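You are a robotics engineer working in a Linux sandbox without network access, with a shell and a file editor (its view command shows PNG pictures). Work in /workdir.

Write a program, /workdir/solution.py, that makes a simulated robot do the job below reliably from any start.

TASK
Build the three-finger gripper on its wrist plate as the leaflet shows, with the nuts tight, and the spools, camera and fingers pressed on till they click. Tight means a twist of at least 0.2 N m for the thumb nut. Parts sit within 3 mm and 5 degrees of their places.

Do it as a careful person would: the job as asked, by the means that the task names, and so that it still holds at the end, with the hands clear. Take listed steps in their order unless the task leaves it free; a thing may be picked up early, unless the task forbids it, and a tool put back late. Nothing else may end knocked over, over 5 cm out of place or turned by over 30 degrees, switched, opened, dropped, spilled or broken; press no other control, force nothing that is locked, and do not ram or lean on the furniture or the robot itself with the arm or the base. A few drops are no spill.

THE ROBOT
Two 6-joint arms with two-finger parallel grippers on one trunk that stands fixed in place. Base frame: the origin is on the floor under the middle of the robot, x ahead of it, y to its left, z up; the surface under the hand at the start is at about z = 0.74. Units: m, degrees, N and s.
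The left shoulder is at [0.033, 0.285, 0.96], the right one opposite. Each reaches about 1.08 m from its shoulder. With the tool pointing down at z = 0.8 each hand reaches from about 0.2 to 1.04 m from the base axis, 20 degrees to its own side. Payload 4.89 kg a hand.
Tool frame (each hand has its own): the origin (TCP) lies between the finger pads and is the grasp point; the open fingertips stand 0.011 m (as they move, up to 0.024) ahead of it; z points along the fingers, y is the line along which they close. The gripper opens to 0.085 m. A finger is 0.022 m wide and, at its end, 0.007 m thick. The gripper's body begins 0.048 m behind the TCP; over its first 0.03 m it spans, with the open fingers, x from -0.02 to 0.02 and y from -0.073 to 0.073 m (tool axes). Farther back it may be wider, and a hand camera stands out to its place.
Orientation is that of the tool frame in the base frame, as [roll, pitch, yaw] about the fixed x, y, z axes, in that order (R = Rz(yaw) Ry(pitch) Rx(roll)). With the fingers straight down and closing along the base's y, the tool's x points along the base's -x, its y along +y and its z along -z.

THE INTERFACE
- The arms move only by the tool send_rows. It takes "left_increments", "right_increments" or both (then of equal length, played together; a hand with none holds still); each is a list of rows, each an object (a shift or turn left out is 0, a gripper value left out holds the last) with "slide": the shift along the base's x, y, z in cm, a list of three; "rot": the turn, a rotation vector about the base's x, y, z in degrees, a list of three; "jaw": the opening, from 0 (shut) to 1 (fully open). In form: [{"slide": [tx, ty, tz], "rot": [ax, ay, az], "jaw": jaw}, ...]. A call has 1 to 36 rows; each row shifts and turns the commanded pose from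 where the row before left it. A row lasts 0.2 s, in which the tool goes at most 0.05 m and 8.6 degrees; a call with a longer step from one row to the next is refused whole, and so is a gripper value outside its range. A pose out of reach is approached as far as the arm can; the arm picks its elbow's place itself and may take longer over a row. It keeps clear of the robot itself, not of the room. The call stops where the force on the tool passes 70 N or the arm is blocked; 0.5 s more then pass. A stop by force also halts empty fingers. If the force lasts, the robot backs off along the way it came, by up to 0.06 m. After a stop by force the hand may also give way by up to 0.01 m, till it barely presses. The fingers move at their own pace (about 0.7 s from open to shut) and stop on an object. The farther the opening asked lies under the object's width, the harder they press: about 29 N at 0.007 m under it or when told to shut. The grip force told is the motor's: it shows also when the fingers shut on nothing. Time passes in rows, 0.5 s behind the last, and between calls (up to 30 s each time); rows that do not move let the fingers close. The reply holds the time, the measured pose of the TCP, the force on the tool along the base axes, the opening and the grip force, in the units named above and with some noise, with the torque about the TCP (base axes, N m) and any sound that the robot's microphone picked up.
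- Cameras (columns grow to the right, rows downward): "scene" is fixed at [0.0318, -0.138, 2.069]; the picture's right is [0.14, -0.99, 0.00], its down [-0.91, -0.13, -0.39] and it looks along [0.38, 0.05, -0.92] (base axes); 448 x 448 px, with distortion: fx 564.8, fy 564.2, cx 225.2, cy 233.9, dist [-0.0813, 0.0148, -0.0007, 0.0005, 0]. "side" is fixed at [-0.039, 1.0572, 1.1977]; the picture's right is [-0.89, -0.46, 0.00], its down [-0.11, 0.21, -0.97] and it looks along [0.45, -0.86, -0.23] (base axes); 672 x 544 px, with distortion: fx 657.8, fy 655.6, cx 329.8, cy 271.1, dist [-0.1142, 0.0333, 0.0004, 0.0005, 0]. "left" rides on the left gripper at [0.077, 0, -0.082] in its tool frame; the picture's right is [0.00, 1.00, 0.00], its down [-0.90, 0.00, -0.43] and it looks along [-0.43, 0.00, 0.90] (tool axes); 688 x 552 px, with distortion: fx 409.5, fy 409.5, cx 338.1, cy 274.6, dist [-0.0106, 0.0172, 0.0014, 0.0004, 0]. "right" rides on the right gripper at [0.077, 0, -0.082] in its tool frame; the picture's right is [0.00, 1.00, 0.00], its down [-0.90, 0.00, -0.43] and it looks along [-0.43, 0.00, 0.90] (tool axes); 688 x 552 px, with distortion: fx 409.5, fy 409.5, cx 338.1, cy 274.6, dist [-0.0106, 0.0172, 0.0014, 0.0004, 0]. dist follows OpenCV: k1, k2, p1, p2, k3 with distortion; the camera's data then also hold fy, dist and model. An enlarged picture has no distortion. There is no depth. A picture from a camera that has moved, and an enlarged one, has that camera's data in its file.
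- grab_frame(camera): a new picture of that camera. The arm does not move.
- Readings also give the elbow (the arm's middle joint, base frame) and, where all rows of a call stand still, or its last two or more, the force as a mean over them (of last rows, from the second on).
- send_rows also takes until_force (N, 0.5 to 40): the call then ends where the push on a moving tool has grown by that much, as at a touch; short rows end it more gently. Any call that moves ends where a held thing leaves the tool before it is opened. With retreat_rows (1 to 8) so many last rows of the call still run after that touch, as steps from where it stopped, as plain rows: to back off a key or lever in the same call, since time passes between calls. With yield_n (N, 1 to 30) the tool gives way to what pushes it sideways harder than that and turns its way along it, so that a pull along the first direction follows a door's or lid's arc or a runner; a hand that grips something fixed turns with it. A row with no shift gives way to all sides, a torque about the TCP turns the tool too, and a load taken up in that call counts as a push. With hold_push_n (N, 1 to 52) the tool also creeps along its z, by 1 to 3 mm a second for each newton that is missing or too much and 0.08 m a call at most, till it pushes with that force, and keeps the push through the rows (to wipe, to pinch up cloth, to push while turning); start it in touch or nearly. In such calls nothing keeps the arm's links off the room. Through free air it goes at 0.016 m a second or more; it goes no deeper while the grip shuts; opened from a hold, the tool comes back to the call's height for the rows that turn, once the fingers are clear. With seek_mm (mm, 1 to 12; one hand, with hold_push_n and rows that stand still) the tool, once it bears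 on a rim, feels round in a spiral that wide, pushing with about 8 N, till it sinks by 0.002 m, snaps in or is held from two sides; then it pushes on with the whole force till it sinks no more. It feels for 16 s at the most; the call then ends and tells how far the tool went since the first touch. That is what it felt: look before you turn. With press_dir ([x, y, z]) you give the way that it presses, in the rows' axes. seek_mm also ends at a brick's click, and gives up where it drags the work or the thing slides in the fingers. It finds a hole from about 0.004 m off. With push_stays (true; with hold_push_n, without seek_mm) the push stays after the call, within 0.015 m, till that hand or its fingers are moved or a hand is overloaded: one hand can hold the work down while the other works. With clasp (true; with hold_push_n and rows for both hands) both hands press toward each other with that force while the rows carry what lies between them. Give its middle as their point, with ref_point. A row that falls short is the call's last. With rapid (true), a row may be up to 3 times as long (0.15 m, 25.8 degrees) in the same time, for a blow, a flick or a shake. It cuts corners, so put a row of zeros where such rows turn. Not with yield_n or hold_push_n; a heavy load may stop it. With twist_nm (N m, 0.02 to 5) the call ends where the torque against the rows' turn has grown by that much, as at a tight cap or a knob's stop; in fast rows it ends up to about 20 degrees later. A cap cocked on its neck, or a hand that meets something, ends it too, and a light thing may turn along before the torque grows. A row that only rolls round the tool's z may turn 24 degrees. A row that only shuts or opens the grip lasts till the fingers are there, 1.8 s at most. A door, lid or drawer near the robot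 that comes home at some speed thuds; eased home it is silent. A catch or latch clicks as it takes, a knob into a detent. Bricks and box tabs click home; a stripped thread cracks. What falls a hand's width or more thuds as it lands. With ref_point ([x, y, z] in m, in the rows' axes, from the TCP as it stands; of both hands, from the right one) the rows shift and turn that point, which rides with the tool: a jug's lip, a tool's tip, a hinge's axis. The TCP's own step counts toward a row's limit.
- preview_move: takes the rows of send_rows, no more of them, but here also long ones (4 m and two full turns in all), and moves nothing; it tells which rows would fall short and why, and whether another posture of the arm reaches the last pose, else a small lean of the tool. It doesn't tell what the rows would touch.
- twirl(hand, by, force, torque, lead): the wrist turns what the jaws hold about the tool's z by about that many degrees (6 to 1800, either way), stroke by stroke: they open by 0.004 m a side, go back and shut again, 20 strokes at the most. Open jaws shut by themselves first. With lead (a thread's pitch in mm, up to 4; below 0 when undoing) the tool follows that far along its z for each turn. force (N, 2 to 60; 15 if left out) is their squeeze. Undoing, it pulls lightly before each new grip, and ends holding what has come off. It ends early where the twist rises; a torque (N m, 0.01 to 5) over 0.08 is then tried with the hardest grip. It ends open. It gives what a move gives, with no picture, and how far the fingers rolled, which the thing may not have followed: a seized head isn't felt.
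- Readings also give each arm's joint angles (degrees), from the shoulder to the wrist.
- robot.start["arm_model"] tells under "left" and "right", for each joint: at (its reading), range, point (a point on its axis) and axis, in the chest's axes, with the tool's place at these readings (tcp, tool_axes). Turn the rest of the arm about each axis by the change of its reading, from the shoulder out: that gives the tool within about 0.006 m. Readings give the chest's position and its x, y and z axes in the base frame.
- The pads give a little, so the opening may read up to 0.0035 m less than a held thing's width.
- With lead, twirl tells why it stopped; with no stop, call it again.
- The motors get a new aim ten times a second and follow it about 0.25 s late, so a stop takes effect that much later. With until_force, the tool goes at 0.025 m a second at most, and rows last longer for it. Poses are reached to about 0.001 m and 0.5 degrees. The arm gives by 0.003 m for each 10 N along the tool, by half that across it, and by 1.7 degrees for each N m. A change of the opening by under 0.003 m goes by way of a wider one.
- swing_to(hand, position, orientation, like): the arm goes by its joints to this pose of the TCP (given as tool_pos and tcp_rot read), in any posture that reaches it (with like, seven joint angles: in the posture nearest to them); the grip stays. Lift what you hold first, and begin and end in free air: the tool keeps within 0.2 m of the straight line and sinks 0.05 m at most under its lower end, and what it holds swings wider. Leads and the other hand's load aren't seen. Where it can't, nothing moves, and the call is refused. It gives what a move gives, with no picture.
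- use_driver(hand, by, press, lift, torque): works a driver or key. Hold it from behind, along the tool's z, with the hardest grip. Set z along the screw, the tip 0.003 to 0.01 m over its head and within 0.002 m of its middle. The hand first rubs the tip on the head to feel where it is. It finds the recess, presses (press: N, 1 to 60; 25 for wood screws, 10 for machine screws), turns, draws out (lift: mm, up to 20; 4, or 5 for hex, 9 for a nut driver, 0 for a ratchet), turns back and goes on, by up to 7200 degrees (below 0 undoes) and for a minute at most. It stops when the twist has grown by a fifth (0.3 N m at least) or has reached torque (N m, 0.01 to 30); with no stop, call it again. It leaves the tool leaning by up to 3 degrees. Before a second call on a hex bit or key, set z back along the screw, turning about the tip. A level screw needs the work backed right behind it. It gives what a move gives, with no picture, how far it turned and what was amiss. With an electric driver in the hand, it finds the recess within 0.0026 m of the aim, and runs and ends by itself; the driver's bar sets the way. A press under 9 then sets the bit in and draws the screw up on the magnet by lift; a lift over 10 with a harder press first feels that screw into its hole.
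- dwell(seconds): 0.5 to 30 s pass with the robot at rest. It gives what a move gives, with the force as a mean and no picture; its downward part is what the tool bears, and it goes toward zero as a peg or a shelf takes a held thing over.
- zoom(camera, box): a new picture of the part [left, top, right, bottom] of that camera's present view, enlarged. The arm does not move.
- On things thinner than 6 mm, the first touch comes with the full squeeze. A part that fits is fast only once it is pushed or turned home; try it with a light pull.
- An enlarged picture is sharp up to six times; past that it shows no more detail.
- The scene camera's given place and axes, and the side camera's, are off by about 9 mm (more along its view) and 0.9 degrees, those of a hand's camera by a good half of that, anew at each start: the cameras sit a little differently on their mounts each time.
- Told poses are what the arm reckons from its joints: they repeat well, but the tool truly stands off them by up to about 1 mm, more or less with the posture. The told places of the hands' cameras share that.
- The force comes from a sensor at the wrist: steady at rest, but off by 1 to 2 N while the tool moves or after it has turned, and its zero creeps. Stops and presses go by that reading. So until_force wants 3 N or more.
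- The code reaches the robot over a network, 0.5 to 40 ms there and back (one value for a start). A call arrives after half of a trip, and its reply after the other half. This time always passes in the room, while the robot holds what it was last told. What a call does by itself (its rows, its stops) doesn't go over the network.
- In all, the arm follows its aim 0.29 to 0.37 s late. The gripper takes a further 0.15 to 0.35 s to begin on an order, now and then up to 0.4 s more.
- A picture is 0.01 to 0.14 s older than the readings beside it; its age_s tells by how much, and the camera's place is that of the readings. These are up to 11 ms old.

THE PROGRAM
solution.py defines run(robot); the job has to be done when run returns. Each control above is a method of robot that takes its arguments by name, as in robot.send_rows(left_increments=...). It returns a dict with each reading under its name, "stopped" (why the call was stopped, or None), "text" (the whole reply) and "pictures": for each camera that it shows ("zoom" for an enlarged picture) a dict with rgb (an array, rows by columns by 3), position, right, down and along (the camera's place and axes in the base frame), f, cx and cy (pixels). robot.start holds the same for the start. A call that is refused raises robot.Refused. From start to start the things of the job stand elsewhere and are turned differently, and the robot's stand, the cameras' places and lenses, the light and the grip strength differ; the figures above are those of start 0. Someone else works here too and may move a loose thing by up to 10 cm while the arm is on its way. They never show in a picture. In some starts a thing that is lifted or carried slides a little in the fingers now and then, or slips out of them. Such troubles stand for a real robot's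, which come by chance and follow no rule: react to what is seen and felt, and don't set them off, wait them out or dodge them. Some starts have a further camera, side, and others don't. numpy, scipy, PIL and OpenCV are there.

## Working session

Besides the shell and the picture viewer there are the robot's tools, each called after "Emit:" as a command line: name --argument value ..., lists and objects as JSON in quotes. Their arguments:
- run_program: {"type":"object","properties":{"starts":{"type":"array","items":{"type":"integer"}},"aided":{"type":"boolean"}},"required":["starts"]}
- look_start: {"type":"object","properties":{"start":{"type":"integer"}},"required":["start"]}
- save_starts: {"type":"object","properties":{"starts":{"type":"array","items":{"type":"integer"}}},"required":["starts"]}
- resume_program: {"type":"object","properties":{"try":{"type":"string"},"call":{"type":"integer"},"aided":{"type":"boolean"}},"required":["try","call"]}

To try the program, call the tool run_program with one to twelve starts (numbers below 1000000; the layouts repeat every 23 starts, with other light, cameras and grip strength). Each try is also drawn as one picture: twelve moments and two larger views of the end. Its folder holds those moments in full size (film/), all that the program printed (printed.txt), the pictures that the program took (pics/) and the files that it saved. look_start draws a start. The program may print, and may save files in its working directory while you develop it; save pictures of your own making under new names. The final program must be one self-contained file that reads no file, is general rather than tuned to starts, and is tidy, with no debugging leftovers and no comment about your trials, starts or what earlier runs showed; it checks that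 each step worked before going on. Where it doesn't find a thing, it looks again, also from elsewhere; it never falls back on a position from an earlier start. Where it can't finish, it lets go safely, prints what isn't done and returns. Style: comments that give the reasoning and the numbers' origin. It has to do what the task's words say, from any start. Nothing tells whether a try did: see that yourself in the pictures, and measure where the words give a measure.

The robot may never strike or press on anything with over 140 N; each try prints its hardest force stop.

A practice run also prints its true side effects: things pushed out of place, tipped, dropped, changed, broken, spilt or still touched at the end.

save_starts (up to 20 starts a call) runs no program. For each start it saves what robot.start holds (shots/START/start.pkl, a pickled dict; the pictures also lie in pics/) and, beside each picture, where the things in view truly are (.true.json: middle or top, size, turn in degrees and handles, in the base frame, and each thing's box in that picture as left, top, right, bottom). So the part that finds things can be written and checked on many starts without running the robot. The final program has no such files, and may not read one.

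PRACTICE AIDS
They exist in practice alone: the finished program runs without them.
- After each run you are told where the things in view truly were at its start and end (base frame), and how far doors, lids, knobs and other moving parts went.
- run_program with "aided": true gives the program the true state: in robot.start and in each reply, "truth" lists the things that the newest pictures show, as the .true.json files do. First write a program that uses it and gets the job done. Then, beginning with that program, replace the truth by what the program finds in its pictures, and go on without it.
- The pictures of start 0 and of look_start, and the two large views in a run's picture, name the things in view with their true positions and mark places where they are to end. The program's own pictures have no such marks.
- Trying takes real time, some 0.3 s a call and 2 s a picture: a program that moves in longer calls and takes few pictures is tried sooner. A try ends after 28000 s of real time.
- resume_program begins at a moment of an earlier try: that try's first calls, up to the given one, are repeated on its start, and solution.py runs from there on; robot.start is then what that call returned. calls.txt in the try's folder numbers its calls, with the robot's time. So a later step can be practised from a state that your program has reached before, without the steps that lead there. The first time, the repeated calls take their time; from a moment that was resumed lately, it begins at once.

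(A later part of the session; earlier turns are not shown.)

View /workdir/tmp/m.png

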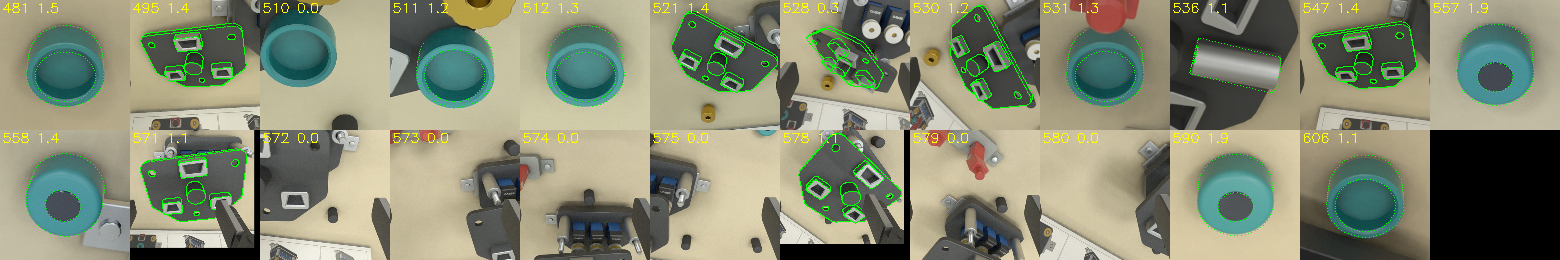

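```bash
cd /workdir && wc -l src/*.py && cat build.sh && cat src/a_head.py src/b_geom.py src/c_parts.py
```

```text
   19 src/a_head.py
  208 src/b_geom.py
  201 src/c_parts.py
  161 src/d_match.py
  174 src/e_find.py
  172 src/f_arm.py
  260 src/g_bench.py
  661 src/h_job.py
 1856 total
#!/bin/bash
# build.sh [extra files]: core.py = the program; solution.py = the program plus extra files
cd /workdir; cat src/*.py > core.py; cat core.py "$@" > solution.py
"""Builds the three-finger gripper on its wrist plate, in the order of the leaflet.

The right hand assembles; the left one hands over what the right cannot reach. Every part is
found by its colour, located by fitting its edges to close pictures, measured again between the
fingers, fitted under force control and finally checked by height, sound and sight.

Lengths are in mm, angles in degrees and poses are 4 x 4 matrices in the base frame.
"""
import contextlib
import functools
import itertools
import re

import cv2
import numpy as np
from scipy import ndimage
from scipy.spatial import ConvexHull
from scipy.spatial.transform import Rotation


# ------------------------------------------------------------------------------------------------
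# Poses and solids
# ------------------------------------------------------------------------------------------------

UP = np.array([0.0, 0.0, 1.0])
TABLE = 740.0               # the height of its top


def shift(x=0.0, y=0.0, z=0.0):
    pose = np.eye(4)
    pose[:3, 3] = x, y, z
    return pose


def turn(x=0.0, y=0.0, z=0.0):
    """The turn by this rotation vector."""
    pose = np.eye(4)
    pose[:3, :3] = cv2.Rodrigues(np.radians([x, y, z]))[0]
    return pose


def inverse(pose):
    back = np.eye(4)
    back[:3, :3] = pose[:3, :3].T
    back[:3, 3] = -pose[:3, 3] @ pose[:3, :3]
    return back


def carry(pose, points):
    return np.asarray(points, float) @ pose[:3, :3].T + pose[:3, 3]


def nudged(pose, step, about=(0, 0, 0)):
    """The pose shifted by step[:3] and turned by step[3:] about a point of its own."""
    pivot = carry(pose, about)
    return shift(*(pivot + step[:3])) @ turn(*step[3:6]) @ shift(*-pivot) @ pose


def turn_between(a, b):
    return Rotation.from_matrix(b[:3, :3] @ a[:3, :3].T).as_rotvec(degrees=True)


def turn_onto(a, b):
    """The least turn that takes one direction to another."""
    axis = np.cross(a, b) + [0, 1e-12, 0]
    return axis / length(axis) * np.degrees(np.arctan2(length(axis), np.dot(a, b)))


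def azimuth(vector):
    return np.degrees(np.arctan2(vector[1], vector[0]))


def near(a, b, distance, angle):
    return length((a - b)[:3, 3]) < distance and length(turn_between(a, b)) < angle


def heading(pose):
    return np.degrees(np.arctan2(-pose[0, 1], pose[1, 1]))


def lean(pose):
    """How far the pose's z is from pointing up."""
    return np.degrees(np.arccos(np.clip(pose[2, 2], -1, 1)))


def wrap(angle):
    return (angle + 180) % 360 - 180


def length(vectors):
    return np.linalg.norm(vectors, axis=-1)


def ranked(trials):
    """Tuples that begin with a score, the best first."""
    return sorted(trials, key=lambda trial: -trial[0])


def circle(radius, at=(0, 0), corners=32):
    angles = np.arange(corners) * 2 * np.pi / corners
    return radius * np.c_[np.cos(angles), np.sin(angles)] + at


def oblong(width, depth, at=(0, 0)):
    return np.array([[-1, -1], [1, -1], [1, 1], [-1, 1]]) * [width / 2, depth / 2] + at


def rounded(outline, radius):
    """A convex outline, given anticlockwise, with its corners rounded."""
    outline, points = np.asarray(outline, float), []
    for before, corner, after in zip(np.roll(outline, 1, 0), outline, np.roll(outline, -1, 0)):
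        first = np.arctan2(before[0] - corner[0], corner[1] - before[1])
        sweep = (np.arctan2(corner[0] - after[0], after[1] - corner[1]) - first) % (2 * np.pi)
        angles = first + sweep * np.linspace(0, 1, 5)
        spokes = radius * np.c_[np.cos(angles), np.sin(angles)]
        points.append(corner - spokes[2] / np.cos(sweep / 2) + spokes)
    return np.vstack(points)


def layers(outline, *heights):
    return np.vstack([np.c_[outline, np.full(len(outline), z)] for z in heights])


def lathe(*profile, at=(0, 0)):
    """The points of a round solid, from pairs of radius and height."""
    return np.vstack([layers(circle(radius, at), z) for radius, z in profile])


def block(xs, ys, zs):
    return np.array(list(itertools.product(xs, ys, zs)), float)


class Shape:
    """A rigid thing: convex solids as (points, tone), and closed lines on its level faces as
    (points, +1 on a face that looks up or -1 on one that looks down)."""

    def __init__(self, solids, marks=(), spacing=1.5):
        self.solids, self.marks = solids, marks
        self.corners = np.vstack([points for points, _ in solids])
        self.middle = (self.corners.min(0) + self.corners.max(0)) / 2
        self.radius = length(self.corners - self.middle).max()
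        self.height = self.corners[:, 2].max()
        self.planes, edges = [], []
        for points, _ in solids:
            hull = ConvexHull(points)
            self.planes.append(np.unique(hull.equations.round(5), axis=0))
            normals = hull.equations[:, :3]
            for face, side in np.ndindex(hull.neighbors.shape):
                other = hull.neighbors[face, side]
                if face < other and normals[face] @ normals[other] < 0.9999:
                    ends = points[np.delete(hull.simplices[face], side)]
                    edges.append((*ends, normals[face], normals[other]))
        for points, facing in marks:
            edges += [(a, b, facing * UP, facing * UP)
                      for a, b in zip(points, np.roll(points, 1, 0))]
        samples = []
        for a, b, left, right in edges:
            count = max(1, round(length(b - a) / spacing))
            samples += [(a + (b - a) * (k + 0.5) / count, (b - a) / length(b - a), left, right)
                        for k in range(count)]
        self.points, self.tangents, self.left, self.right = np.array(samples).transpose(1, 0, 2)
        # Faces that meet at over 60 degrees are lit differently enough to show their edge.
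        marked = (self.left == self.right).all(1)
        self.crease = marked | ((self.left * self.right).sum(1) < 0.5)
        # A mark may lie up to 1 mm deep in its face, at the foot of a chamfer, and still show.
        self.proud = self.points + marked[:, None] * self.left

    def hides(self, eye, points, grown):
        """Which sight lines from the eye to the points pass through the solids."""
        hidden = np.zeros(len(points), bool)
        for planes in self.planes:
            start = planes[:, :3] @ eye + planes[:, 3] - grown
            rate = (points - eye) @ planes[:, :3].T + 1e-9
            crossing = -start / rate
            enters = np.where(rate < 0, crossing, 0).max(1)
            leaves = np.where(rate > 0, crossing, 1).min(1)
            hidden |= enters < np.minimum(leaves, 1)
        return hidden

    def edges_from(self, eye):
        """The numbers of the edge points that show from there: outlines, creases and marks."""
        left = ((eye - self.points) * self.left).sum(1) > 0
        right = ((eye - self.points) * self.right).sum(1) > 0
        shown = np.flatnonzero((left != right) | (left & self.crease))
        return shown[~self.hides(eye, self.proud[shown], -0.1)]

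    def undersides(self):
        """The normals of the faces that it can lie on: those that its centre of mass is over."""
        centre = np.average([(points.min(0) + points.max(0)) / 2 for points, _ in self.solids], 0,
                            [ConvexHull(points).volume for points, _ in self.solids])
        planes = np.unique(ConvexHull(self.corners).equations.round(5), axis=0)
        normals, offsets = planes[:, :3], planes[:, 3]
        feet = centre - normals * (normals @ centre + offsets)[:, None]
        return normals[(feet @ normals.T + offsets).max(1) < 0.01]

    def distance(self, points):
        """How far the points are outside (a little too low off the corners)."""
        return np.min([(points @ planes[:, :3].T + planes[:, 3]).max(-1)
                       for planes in self.planes], axis=0)


def gap(some, others, enough=30.0):
    """The least room between two lists of (shape, pose); below 0 where they overlap."""
    for (a, at), (b, bt) in itertools.product(some, others):
        a_in_b = inverse(bt) @ at
        if b.distance(carry(a_in_b, a.middle)) - a.radius < enough:
            enough = min(enough, b.distance(carry(a_in_b, a.points)).min(),
                         a.distance(carry(inverse(a_in_b), b.points[::2])).min())
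    return enough


def in_sight(eye, points, things, grown=0.0):
    """Which of the points no (shape, pose) hides from the eye."""
    shown = np.ones(len(points), bool)
    for shape, pose in things:
        back = inverse(pose)
        start, ends = carry(back, eye), carry(back, points)
        miss = length(np.cross(shape.middle - start, ends - start)) / length(ends - start)
        near = shown & (miss < shape.radius + grown)
        if near.any():
            shown[near] = ~shape.hides(start, ends[near], grown)
    return shown


def grounded(shape, pose):
    """The pose raised or lowered till the shape rests on the table."""
    return shift(z=TABLE - carry(pose, shape.corners)[:, 2].min()) @ pose


# ------------------------------------------------------------------------------------------------
# The robot's hand, as its data and its own camera show it
# ------------------------------------------------------------------------------------------------

DOWN = turn(y=180)          # fingers down, the hand's camera looking ahead
HAND_CAMERA = shift(77, 0, -81.3) @ turn(y=-25.48) @ turn(z=90)
FULL_OPENING = 85.0
PAD_GIVE = 0.3              # the pads stand this much wider than the opening reads


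def tip_ahead(opening):
    """How far the robot's fingertips stand ahead of the TCP: each rides on a 57.5 mm link."""
    return np.sqrt(57.5 ** 2 - (opening / 2 - 5.7) ** 2) - 33.6


def jaw_shapes():
    """One of the robot's fingers, from the middle of its pad's front edge; y points outward."""
    face = np.vstack([rounded(oblong(22, 60, (0, -30)), 4.5)[10:], [(-11, -37.4), (11, -37.4)]])
    rubber, pad = (np.vstack([np.insert(face, 1, y, axis=1) for y in ys])
                   for ys in ((0, 1.3), (1.3, 6.6)))
    back = np.vstack([block((-7.5, 7.5), (6.6, 12), [-6]),
                      block((-7.5, 7.5), (6.6, 13.8), (-13, -38))])
    knuckle = np.vstack([block((-13.5, 13.5), (1.5, 15), [-38]),
                         block((-13.5, 13.5), (1.5, 30), [-45]),
                         block((-19.5, 19.5), (1.5, 42), [-70])])
    solids = [(points, None) for points in (rubber, pad, back, knuckle)]
    return Shape(solids[:2]), Shape(solids, spacing=3)


PAD, JAW = jaw_shapes()
# The rest of the hand in the tool frame: its linkage, its body, the camera and the flange.
HAND = Shape([(block((-20, 20), (-73, 73), (-90, -45)), None),
              (block((-56, 38), (-45, 45), (-145, -78)), None),
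              (block((38, 104), (-20, 20), (-135, -74)), None),
              (block((-42, 42), (-42, 42), (-200, -145)), None)], spacing=8)


def jaw_bodies(tool, opening):
    return [(JAW, tool @ turn(z=side) @ shift(0, opening / 2, tip_ahead(opening)))
            for side in (0, 180)]


def hand_room(tool, opening, things, enough):
    """The least room between the hand and the things. Its bulky part is known only roughly, and
    gets a margin."""
    return min(gap(jaw_bodies(tool, opening), things, enough),
               gap([(HAND, tool)], things, enough + 5) - 5)


# ------------------------------------------------------------------------------------------------
# The kit. All sizes were measured on the parts, in enlarged pictures from several sides.
# ------------------------------------------------------------------------------------------------

# Both plates have this outline; y runs from the straight edge to the single stud.
OUTLINE = rounded([(-70, -45), (70, -45), (70, 30), (30, 68), (-30, 68), (-70, 30)], 12)
STUDS = [(0, 53), (-56, -28), (56, -28)]
POCKETS = [(0, 0), (-31, 0), (31, 0)]
BOSS = (0, 4)
SOCKETS = [(0, -31), (-36, 28), (36, 28)]           # the wide one, for the thumb, comes first
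SHAFT = (0, 9)
SERVO_OUTLINE = np.array([(-10, -20), (10, -20), (10, 15), (5, 20), (-5, 20), (-10, 15)])
RACK_SLOTS = [(60, 0), (0, 0), (-58, 0)]
RACK_FLOOR = 4.0

# Heights on the wrist plate, from the table.
PLATE_TOP = 28.0
STUD_TOP = 89.4


def bore(radius, top, chamfer=0.8):
    return [(layers(circle(radius + chamfer - depth), z - way * depth), way)
            for z, way in ((top, 1), (0, -1)) for depth in {0, chamfer}]


# Bare metal ("steel") is pale where it faces the ceiling and mirrors its surroundings elsewhere.
WRIST = Shape([(layers(OUTLINE, 12.4, PLATE_TOP - 0.4), "dark")]        # less its bevels
              + [(lathe((4, PLATE_TOP - 0.4), (4, STUD_TOP - 3), (3, STUD_TOP), at=at), None)
                 for at in STUDS])
CLAMPED_WRIST = Shape(WRIST.solids
                      + [(layers(oblong(24, 24, (x, 0)), 0, 3), "pale") for x in (-86, 86)]
                      + [(layers(oblong(150, 52), 0, 12), None)])
RACK = Shape([(layers(rounded(oblong(166, 40), 5), 0, 14), "pale"),
              (layers(oblong(214, 24), 0, 5), None)])
# The leaflet is an A3 board that leans back on a prop.
LEAFLET = Shape([(np.vstack([block((-210, 210), [y], [z])
                             for y, z in ((0, 0), (140, 262), (190, 0))]), "pale")], spacing=6)

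SERVO = Shape([(np.vstack([layers(SERVO_OUTLINE * [0.9, 0.95], 0),
                           layers(SERVO_OUTLINE, 1, 26)]), "blue"),
               (np.vstack([layers(SERVO_OUTLINE, 26, 35.1),
                           layers(SERVO_OUTLINE * [0.92, 0.96], 36)]), "dark"),
               (lathe((3, 36), (3, 44.2), (2.2, 45), at=SHAFT), "gold")])
SPOOL = Shape([(lathe((11.5, 0), (12, 0.5), (12, 3.2)), "steel"),
               (lathe((11.8, 3.2), (11.8, 9.1)), None),
               (lathe((12, 9.1), (12, 12)), "steel")], bore(3.15, 12))
PILLAR = Shape([(lathe((8.6, 0), (9, 0.4), (9, 41.5), (8.2, 42)), "steel")], bore(4.5, 42))
PALM = Shape([(layers(OUTLINE, 0, 6), "dark"), (lathe((12, 6), (12, 25.7), at=BOSS), "dark")]
             + [(layers(rounded(oblong(width, 22, at), 3), 6, 15.8), "rim")
                for at, width in zip(SOCKETS, (34, 28, 28))],
             [(layers(circle(4.75, at), z), way) for at in STUDS for z, way in ((6, 1), (0, -1))])
NUT = Shape([(lathe((8, 0), (9, 1), (9, 10)), "gold"), (lathe((12.8, 10), (12.8, 22)), "gold")],
            bore(4.6, 22, 0))
CAMERA = Shape([(lathe((14.3, 0), (15.4, 1.1), (15.4, 13.1), (15, 14.6), (14, 15.6), (12.5, 16)),
                 "teal")], [(layers(circle(7), 16), 1), (layers(circle(12), 0), -1)])
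TIP = Shape([(lathe((8.8, 0), (9.5, 0.7), (9.5, 21.2), (9.1, 22.8), (8, 23.9), (6.4, 24.3)),
              "dark")], [(layers(circle(5.5), 0), -1)])


def finger_shape(width):
    """A finger as it stands, with its knee toward +y."""
    foot = np.array([(3 - width / 2, -6), (width / 2 - 3, -6), (width / 2, 6), (-width / 2, 6)])
    root, knee, end = (layers(oblong(width - 0.3, depth, (0, y)), z)
                       for depth, y, z in ((13.6, 0, 10.5), (15.6, 6.5, 46.2), (13.8, 0, 77.8)))
    return Shape([(layers(foot, 0, 10.5), "red"), (np.vstack([root, knee]), "red"),
                  (np.vstack([knee, end]), "red"), (lathe((5, 77.8), (5, 90.3), (4, 91.3)), "red")])


FINGER, THUMB = finger_shape(18), finger_shape(24)
FULL_RACK = Shape(RACK.solids + [(layers(oblong(18, 14, at), 14, 82), "red") for at in RACK_SLOTS])


class Kind:
    """A kind of part, and how it is found, held and fitted.

    tone, area: its main colour from above, and how many mm2 of that may show as it stands
    sides: (turn of the jaws about its z, its width between them); a round part takes any turn
    waist: the heights between which it has that width
    hold: where the robot's fingertips lie to fit it, in the part's own frame
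    sinks: how far it goes from the first touch to its seat
    joint: what keeps it there: "weight", "friction", "catch" or "thread"
    """

    def __init__(self, name, shape, tone, area, sides, waist, hold, sinks, joint):
        self.name, self.shape, self.tone, self.area = name, shape, tone, area
        self.hold, self.sinks, self.joint = hold, sinks, joint
        # Seen from the side, a servo's blue case tells it from the dark plates.
        self.side_tone = "blue" if shape is SERVO else tone
        # How well edges and colours must suit; bare metal mirrors the wood and shows few edges.
        self.clarity = 0.36 if tone == "pale" else 0.52
        self.glimpse = 1000 if shape is PALM else 40        # a patch of so many mm2 is worth a look
        self.reversible = shape in (SPOOL, PILLAR)
        self.round = np.isscalar(sides)
        sides = [(yaw, sides) for yaw in range(0, 360, 15)] if self.round else sides
        # Grips from above: the tool's pose in the part's frame, and the width.
        self.grips = [(shift(*hold) @ turn(z=yaw) @ shift(z=tip_ahead(width)) @ DOWN, width)
                      for yaw, width in sides]
        # Where else it can be pinched: a frame whose z runs along the waist and whose y goes from
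        # pad to pad, the width, and the waist's length.
        self.pinches = [(shift(*hold[:2], np.mean(waist)) @ turn(z=yaw), width, np.ptp(waist))
                        for yaw, width in sides]
        if shape is SERVO:          # its flat sides can also be pinched off their middles
            self.pinches = [(frame @ shift(x), width, waist)
                            for frame, width, waist in self.pinches for x in (0, -6, 6)]
        # The palm plate is too broad to turn over in a short fall.
        self.undersides = [-UP] if shape is PALM else shape.undersides()
        if tone == "red":           # across either of a finger's leaning links
            self.pinches += [(shift(0, 3.2, z) @ turn(x=slant) @ turn(z=yaw), 14.4, 24)
                             for z, slant in ((28, -9.5), (60, 11.5)) for yaw in (0, 180)]
        if self.round:              # end to end, for one that has rolled up against something
            self.pinches += [(shift(*shape.middle) @ turn(x=angle), shape.height, 12)
                             for angle in (90, -90)]
            self.undersides = [np.array([np.sqrt(1 - z ** 2), 0, z])
                               for z in np.unique(self.undersides[:, 2].round(2))]

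    def rests(self, grip):
        """Poses on the table that the part can be left in with this grip, the most upright first."""
        sides = self.undersides
        if self.round:
            way = grip[:3, 2] if abs(grip[2, 1]) > 0.7 else np.cross(grip[:3, 1], UP)
            sides = np.vstack([carry(turn(z=azimuth(way) + flip), sides) for flip in (0, 180)])
        rests = [turn(*turn_onto(side, -UP)) for side in sides if abs(side @ grip[:3, 1]) < 0.25]
        return [grounded(self.shape, rest) for rest in sorted(rests, key=lean)]


KINDS = {kind.name: kind for kind in (
    # Turned any other way on the palm's boss, the jaws would meet its sockets.
    Kind("palm plate", PALM, "dark", (5000, 22000), [(90, 24), (270, 24)],
         (17, 25), (*BOSS, 12), 20, "weight"),
    Kind("servo", SERVO, "dark", (450, 4000), [(90, 20), (270, 20), (0, 40), (180, 40)],
         (1, 35), (0, 0, 18), 10, "weight"),
    Kind("finger tip", TIP, "dark", (180, 1400), 19, (1, 21), (0, 0, 5), 13, "friction"),
    Kind("thumb nut", NUT, "gold", (250, 1600), 25.5, (10, 22), (0, 0, 11), 13, "thread"),
    Kind("camera", CAMERA, "teal", (300, 1400), 31, (1, 13), (0, 0, 2.5), 8, "catch"),
    Kind("spool", SPOOL, "pale", (250, 900), 24, (0, 12), (0, 0, 2), 9, "catch"),
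    Kind("pillar", PILLAR, "pale", (80, 1000), 18, (0, 42), (0, 0, 22), 62, "weight"),
    Kind("thumb", THUMB, "red", (0, 0), [(90, 24), (270, 24)], (14, 74), (0, 3, 44), 10, "catch"),
    Kind("finger", FINGER, "red", (0, 0), [(90, 18), (270, 18)], (14, 74), (0, 3, 44), 10, "catch"))}

# The leaflet's steps: the kind of part, the number of the step whose part carries it (None for
# the wrist plate), and its seat on that.
PALM_LEVEL = PLATE_TOP + PILLAR.height
STEPS = ([("servo", None, shift(*pocket, 18)) for pocket in POCKETS]
         + [("spool", servo, shift(*SHAFT, 36)) for servo in (0, 1, 2)]
         + [("pillar", None, shift(*stud, PLATE_TOP)) for stud in STUDS]
         + [("palm plate", None, shift(z=PALM_LEVEL))]
         + [("thumb nut", None, shift(*stud, PALM_LEVEL + 6)) for stud in STUDS]
         + [("camera", 9, shift(*BOSS, 18)), ("thumb", 9, shift(*SOCKETS[0], 6) @ turn(z=180))]
         + [("finger", 9, shift(*socket, 6)) for socket in SOCKETS[1:]]
         + [("finger tip", finger, shift(z=78)) for finger in (14, 15, 16)])
```

```bash
cd /workdir && cat src/d_match.py src/e_find.py
```

```text
# ------------------------------------------------------------------------------------------------
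# Pictures, and fitting shapes to their edges
# ------------------------------------------------------------------------------------------------

def sample(image, pixels):
    """The image between its pixels; pixels is (rows, columns, 2)."""
    pixels = np.asarray(pixels, np.float32)
    return cv2.remap(image, pixels[..., 0], pixels[..., 1], cv2.INTER_LINEAR,
                     borderMode=cv2.BORDER_REPLICATE)


class Picture:
    """An enlarged (so undistorted) picture. Its camera stands off the told pose by `mount`."""

    def __init__(self, data, mount=np.eye(4), error=0.0):
        self.rgb = np.asarray(data["rgb"], np.float32)
        self.size = np.array(self.rgb.shape[1::-1])
        self.focal = data["f"]
        self.centre = np.array([data["cx"], data["cy"]]) - 0.5
        self.told = shift(*1000 * np.array(data["position"]) + error)
        axes = np.array([data["right"], data["down"], data["along"]]).T
        self.told[:3, :3] = Rotation.from_matrix(axes).as_matrix()
        self.pose = self.told @ mount
        self.smooth = cv2.GaussianBlur(self.rgb, (0, 0), 1.1)
        self.slopes = [cv2.Sobel(self.smooth, cv2.CV_32F, *way) / 8 for way in ((1, 0), (0, 1))]
        # Most of a picture is plain, so its median slope is the grain.
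        self.grain = max(0.3, np.median(length(self.slopes[0][::4, ::4])))
        self.jaws = []

    def pixels(self, seen):
        """Where points, given in the camera's frame, show."""
        return seen[..., :2] / np.maximum(seen[..., 2:], 1) * self.focal + self.centre

    def project(self, points):
        return self.pixels(carry(inverse(self.pose), points))

    def locate(self, pixels, z):
        """The points at height z that show at these pixels."""
        flat = (np.asarray(pixels, float) - self.centre) / self.focal
        rays = np.insert(flat, 2, 1, axis=-1) @ self.pose[:3, :3].T
        return self.pose[:3, 3] + rays * (z - self.pose[2, 3]) / np.minimum(rays[..., 2:], -0.01)

    def contains(self, pixels, border=4):
        return ((pixels > border) & (pixels < self.size - 1 - border)).all(-1)

    def shows(self, points, cover, grown=0.8):
        """Which points are in the frame and behind neither the jaws nor the covering things."""
        return (self.contains(self.project(points))
                & in_sight(self.pose[:3, 3], points, self.jaws + list(cover), grown))

    def contrast(self, pixels, normals):
        """The colour's slope across an edge, at (edge points, trial places, 2)."""
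        return length(sum(sample(slope, pixels) * normals[:, k, None, None]
                          for k, slope in enumerate(self.slopes)))

    def trust(self, contrast):
        """From 0 for grain to 1 for a clear edge; the strongest edges count no more than that."""
        return contrast ** 2 / (contrast ** 2 + (3.5 * self.grain) ** 2)


class Outline:
    """The edges of one shape in one picture, and where the picture has edges near them."""

    def __init__(self, picture, shape, pose, cover=()):
        self.picture = picture
        shown = shape.edges_from(carry(inverse(pose), picture.pose[:3, 3]))
        free = picture.shows(carry(pose, shape.points[shown]), cover)
        self.share = free.mean()
        self.points, self.tangents = shape.points[shown[free]], shape.tangents[shown[free]]
        seen = carry(inverse(picture.pose) @ pose, self.points)
        self.at = picture.pixels(seen)
        along = picture.project(carry(pose, self.points + 0.1 * self.tangents)) - self.at
        self.normals = along[:, ::-1] * [1, -1] / (length(along)[:, None] + 1e-9)
        self.scale = picture.focal / max(carry(inverse(picture.pose) @ pose, shape.middle)[2], 1)
        self.found, self.weights = self.at, np.zeros(len(self.at))

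    def slide(self, reach):
        """Shifts the whole outline to where it lies on the most edges."""
        steps = np.arange(-reach * self.scale, reach * self.scale, max(1.5, reach * self.scale / 25))
        trials = np.array(list(itertools.product(steps, steps)))
        some = slice(None, None, 1 + len(self.at) // 150)
        contrast = self.picture.contrast(self.at[some, None] + trials, self.normals[some])
        score = np.log1p(contrast / (3.5 * self.picture.grain)).mean(0)
        score *= 1 - 0.1 * (length(trials) / (reach * self.scale)) ** 2
        self.found, self.weights = self.at + trials[score.argmax()], np.ones(len(self.at))

    def snap(self, reach):
        """Finds, across the outline at each point, the best edge within reach."""
        span = max(2.5, reach * self.scale)
        steps = np.arange(-np.ceil(span) - 1, np.ceil(span) + 2)
        trials = self.at[:, None] + steps[:, None] * self.normals[:, None]
        contrast = self.picture.contrast(trials, self.normals)
        before, here, after = contrast[:, :-2], contrast[:, 1:-1], contrast[:, 2:]
        peaks = here * ((here >= before) & (here > after))
        best = (np.sqrt(peaks) * np.exp(-0.5 * (steps[1:-1] / span) ** 2)).argmax(1)
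        pick = np.arange(len(best)), best
        bend = np.minimum(before[pick] - 2 * here[pick] + after[pick], -1e-6)
        offset = steps[1:-1][best] + np.clip((before[pick] - after[pick]) / (2 * bend), -1, 1)
        self.found = self.at + offset[:, None] * self.normals
        self.weights = self.picture.trust(peaks[pick])

    def misses(self, pose):
        """How far, in mm, the shape at this pose is from the edges found."""
        now = self.picture.project(carry(pose, self.points))
        return ((now - self.found) * self.normals).sum(1) / self.scale

    def support(self):
        """The share of the outline that lies on an edge of the picture."""
        if len(self.at) < 8:
            return 0.0
        self.snap(0.6)
        off = length(self.found - self.at) / max(1.2, 0.45 * self.scale)
        return float(np.mean(self.weights / (1 + off ** 4)))


def adjust(sights, spread, search, reaches=(1.5, 0.8, 0.5), numbers=0.0):
    """Finds the numbers that put shapes on their pictures' edges.

    sights(numbers) lists (picture, shape, pose, cover); `spread` is how far from 0 each number
    is expected to be, and `search` how far off the shapes may show at first.
    """
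    spread = np.asarray(spread, float)
    free = np.flatnonzero(spread)
    numbers = numbers + np.zeros(len(spread))
    for stage, reach in enumerate((search,) + tuple(reaches)):
        if not reach:
            continue
        outlines = [Outline(*sight) for sight in sights(numbers)]
        for outline in outlines:
            if len(outline.at):
                outline.snap(reach) if stage else outline.slide(reach)

        def misses(trial):
            return np.concatenate([outline.misses(sight[2])
                                   for outline, sight in zip(outlines, sights(trial))])

        # Neighbouring points err alike, so an outline counts as at most 60 readings. They are
        # good to 0.15 mm in the end, and worse while wrong edges are within reach.
        error = 0.6 * (reach - 0.25) if stage else 0.1 * reach
        trust = np.concatenate([o.weights * 60 / max(60, len(o.at)) for o in outlines]) / error ** 2
        miss = misses(numbers)
        slopes = np.array([(misses(numbers + 0.01 * spread * (np.arange(len(spread)) == k)) - miss)
                           / 0.01 for k in free]).T
        step = np.zeros(len(free))
        for _ in range(5):
            weighted = slopes.T * trust / (1 + ((miss + slopes @ step) / (0.4 * reach)) ** 2)
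            step = np.linalg.solve(weighted @ slopes + np.eye(len(free)),
                                   -weighted @ miss - numbers[free] / spread[free])
        numbers[free] += step * spread[free]
    return numbers


def fit(pictures, shape, pose, spread, search, cover=(), about=None, **options):
    """The pose near the given one that suits the pictures best, and its support in them."""
    about = shape.middle if about is None else about
    step = adjust(lambda s: [(p, shape, nudged(pose, s, about), cover) for p in pictures],
                  spread, search, **options)
    pose = nudged(pose, step, about)
    return pose, np.mean([Outline(p, shape, pose, cover).support() for p in pictures])


# ------------------------------------------------------------------------------------------------
# Finding things by their colours
# ------------------------------------------------------------------------------------------------

PAINTS = ("dark", "gold", "red", "blue", "teal")     # tones that look alike from all sides


def ramp(values, none, full):
    return np.clip((values - none) / (full - none), 0, 1).astype(np.float32)


def table_colour(picture):
    """The commonest warm colour: the bare wood. Colours are judged against it, which takes out
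    the light and the camera's cast."""
    rgb = picture.smooth[::3, ::3].reshape(-1, 3) + 4
    red, blue = np.log(rgb[:, 0] / rgb[:, 1]), np.log(rgb[:, 2] / rgb[:, 1])
    warm = (rgb[:, 1] > 50) & (red - blue > 0.2) & (red - blue < 0.8) & (abs(red - 0.1) < 0.2)
    if warm.mean() < 0.03:
        return None
    counts, edges = np.histogram(blue[warm], 45, (-0.7, 0.2))
    mode = edges[ndimage.gaussian_filter1d(counts * 1.0, 1).argmax()] + 0.01
    return np.median(rgb[warm & (abs(blue - mode) < 0.05)], axis=0)


def tone_maps(picture, wood):
    """For each tone, how well each pixel has it, from 0 to 1."""
    relative = (picture.smooth + 4) / wood
    red, blue = (np.log(relative[..., k] / relative[..., 1]) for k in (0, 2))
    light = relative.mean(2)
    bare = ramp(abs(red), 0.12, 0.07) * ramp(blue, 0.13, 0.08) * ramp(blue, -0.22, -0.14)
    # The lamps light the table unevenly, so brightness is set against the wood nearby.
    lit = (bare * (light > 0.6))[::8, ::8] + 1e-4
    nearby = ndimage.gaussian_filter(lit * (light[::8, ::8] - 1) * (lit > 0.01), 8)
    light = light / cv2.resize(1 + nearby / ndimage.gaussian_filter(lit, 8), tuple(picture.size))
    plain = ramp(abs(red + 0.08), 0.3, 0.2)
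    return {"any": 1 - bare * ramp(light, 0.42, 0.52),
            "dark": ramp(light - 0.4 * blue.clip(0, 0.3), 0.52, 0.4) * plain * ramp(blue, -0.4, -0.25),
            "pale": ramp(light, 0.5, 0.62) * ramp(blue, 0.07, 0.15) * ramp(blue, 0.7, 0.55) * plain,
            "gold": ramp(blue, -0.2, -0.4) * ramp(red, -0.04, 0.03) * ramp(red, 0.6, 0.45),
            "red": ramp(red, 0.35, 0.55) * ramp(blue, -0.2, -0.05),
            "blue": ramp(blue - 0.3 * (light - 0.6).clip(0), 0.29, 0.37),
            "teal": ramp(red, -0.35, -0.55) * ramp(blue, 0.6, 0.45) * ramp(blue, 0, 0.1)}


def fill(canvas, pixels, value):
    hull = cv2.convexHull(np.round(pixels * 16).astype(np.int32))
    cv2.fillConvexPoly(canvas, hull, value, shift=4)


def paint(picture, shape, pose):
    """How the shape would look: the corner of its patch in the picture, and masks for its tones,
    for its holes and for a halo round it."""
    scale = picture.focal / length(carry(pose, shape.middle) - picture.pose[:3, 3])
    gap, halo = 1 + round(scale), 4 + round(3 * scale)
    extent = picture.project(carry(pose, shape.corners)).clip(-300, picture.size + 300)
    corner = np.floor(extent.min(0)).astype(int) - halo
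    canvas = np.zeros((np.ceil(extent.max(0)).astype(int) + halo + 1 - corner)[::-1], np.uint8)
    tones = ("", None, "hole", "pale") + PAINTS
    placed = [(carry(pose, points), tone) for points, tone in shape.solids]
    upright = abs(pose[2, 2]) > 0.7
    top = max(points[:, 2].max() for points, _ in placed)
    for points, tone in sorted(placed, key=lambda solid: solid[0][:, 2].max() if upright
                               else -length(solid[0].mean(0) - picture.pose[:3, 3])):
        colour = tone if tone in tones else "pale" if tone == "steel" and not upright else None
        fill(canvas, picture.project(points) - corner, tones.index(colour))
        upper = points[points[:, 2] > (top if tone == "steel" else points[:, 2].max()) - 2]
        if tone in ("steel", "rim") and len(upper):
            fill(canvas, picture.project(upper) - corner, tones.index("pale"))
            if tone == "rim":
                fill(canvas, picture.project(0.7 * upper + 0.3 * upper.mean(0)) - corner, 1)
    for points, facing in shape.marks:
        if facing * pose[2, 2] > 0.7 and (shape in (SPOOL, PILLAR) or (shape, facing) == (CAMERA, 1)):
            fill(canvas, picture.project(carry(pose, points)) - corner, tones.index("hole"))
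    away = cv2.distanceTransform((canvas == 0).astype(np.uint8), cv2.DIST_L2, 3)
    masks = {tone: canvas == k for k, tone in enumerate(tones) if tone}
    masks["halo"] = (away > gap) & (away <= halo)
    # A sliver is lost in the lens's blur.
    return corner, {tone: mask.astype(np.float32) for tone, mask in masks.items()
                    if ndimage.binary_erosion(mask).any()}


class Tones:
    """A picture's tones, less what things already known account for. Where a tone is `sought`,
    known things of other tones hide only what lies behind them."""

    def __init__(self, picture, wood, known=(), sought=None):
        self.picture, self.sought = picture, sought
        self.maps = tone_maps(picture, wood)
        # For each pixel: how high the nearest known surface is, and whether it accounts for the tone.
        self.floor = np.full(picture.rgb.shape[:2], TABLE - 1, np.float32)
        self.spent = np.zeros_like(self.floor)
        self.cover = []
        for body in picture.jaws + list(known):
            self.explain(*body)

    def explain(self, shape, pose):
        self.cover.append((shape, pose))
        picture, eye = self.picture, self.picture.pose[:3, 3]
        for (points, tone), planes in zip(shape.solids, shape.planes):
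            seen = carry(inverse(picture.pose) @ pose, points)
            front, back = seen[seen[:, 2] > 20], seen[seen[:, 2] <= 20, None]
            if not len(front):
                continue
            # A solid that reaches behind the camera is cut off before it.
            cut = front + (back - front) * ((20 - front[:, 2:]) / (back - front)[..., 2:])
            covered = np.zeros(self.floor.shape, np.uint8)
            fill(covered, picture.pixels(np.vstack([front, *cut])), 1)
            where = cv2.dilate(covered, np.ones((5, 5))).nonzero()
            if self.sought:
                rays = (picture.locate(np.c_[where[::-1]], eye[2] - 1) - eye) @ pose[:3, :3]
                away = planes @ inverse(pose) @ picture.pose[:, 3]
                depths = away[away > 0] / np.maximum(-rays @ planes[away > 0, :3].T, 1e-6)
                z = np.maximum(eye[2] - depths.max(1, initial=0), carry(pose, points)[:, 2].min())
                nearer = z > self.floor[where]
                where = where[0][nearer], where[1][nearer]
                self.floor[where] = z[nearer]
            else:
                self.floor[where] = eye[2]
            self.spent[where] = self.sought in (None, tone) or tone not in PAINTS

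    def spots(self, tone, height, least=60):
        """The patches of a tone, taken to lie that high over what is under them: each one's
        middle, radius and area, the largest first."""
        _, labels, boxes, middles = cv2.connectedComponentsWithStats(
            (self.maps[tone] - self.spent > 0.5).astype(np.uint8))
        spots = []
        for label in np.flatnonzero(boxes[:, 4] > 20)[1:]:
            z = np.median(self.floor[labels == label]) + height
            point = self.picture.locate(middles[label], z)
            scale = self.picture.focal / carry(inverse(self.picture.pose), point)[2]
            spots.append((point, boxes[label, 2:4].max() / 2 / scale, boxes[label, 4] / scale ** 2))
        return sorted((spot for spot in spots if spot[2] > least), key=lambda spot: -spot[2])

    def compare(self, shape, pose, tone, reach=0.0):
        """How well the shape's colours suit the picture, from 0 to 1, at the best place within
        reach, and its pose there. `tone` is its main one, which holes and halo must lack."""
        corner, masks = paint(self.picture, shape, pose)
        if tone not in masks:
            return 0.0, pose
        middle = carry(pose, shape.middle)
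        span = round(reach * self.picture.focal / length(middle - self.picture.pose[:3, 3]))
        size = np.array(masks[tone].shape[::-1]) + 2 * span

        def window(image):
            offset = np.float32([[1, 0, span - corner[0]], [0, 1, span - corner[1]]])
            return cv2.warpAffine(image, offset, tuple(size), flags=cv2.INTER_NEAREST)

        floor = window(self.floor)
        visible = ((floor > 0) & (floor < max(middle[2], TABLE))).astype(np.float32)
        telling = visible * (1 - window(self.spent))
        total, weights = 0.0, 0.0
        for name, mask in masks.items():
            if name == "blue" != tone:      # from above, the blue sides are too dim to tell
                name = "any"
            opening = telling if name in (tone, "halo") else visible
            has = window(self.maps[name]) if name in self.maps else 1 - window(self.maps[tone])
            agrees, shown = (cv2.matchTemplate(image * opening, mask / mask.sum(), cv2.TM_CCORR)
                             for image in (has, 1))
            # What is hidden tells nothing, but the main tone has to be seen.
            doubt = 0.5 * (1 - shown) if name == tone else 0.02
            share = (agrees + (0.2 if name == tone else 0.6) * doubt) / (shown + doubt)
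            weight = 2 if name == tone else 0.5 if (name, tone) == ("hole", "pale") else 1
            total, weights = total + weight * np.log(share.clip(0.02, 1)), weights + weight
        row, column = np.unravel_index(total.argmax(), total.shape)
        pixel = self.picture.project(middle) + [column - span, row - span]
        moved = self.picture.locate(pixel, middle[2]) - middle
        return float(np.exp(total.max() / weights)), shift(*moved) @ pose

    def best(self, shape, tone, spot, reach, step):
        """The scores and poses of the shape standing near a spot, at all headings, best first."""
        trials = [shift(*spot[:2], TABLE) @ turn(z=angle) @ shift(*-shape.middle[:2])
                  for angle in np.arange(0, 360, step)]
        return ranked(self.compare(shape, pose, tone, reach) for pose in trials)
```

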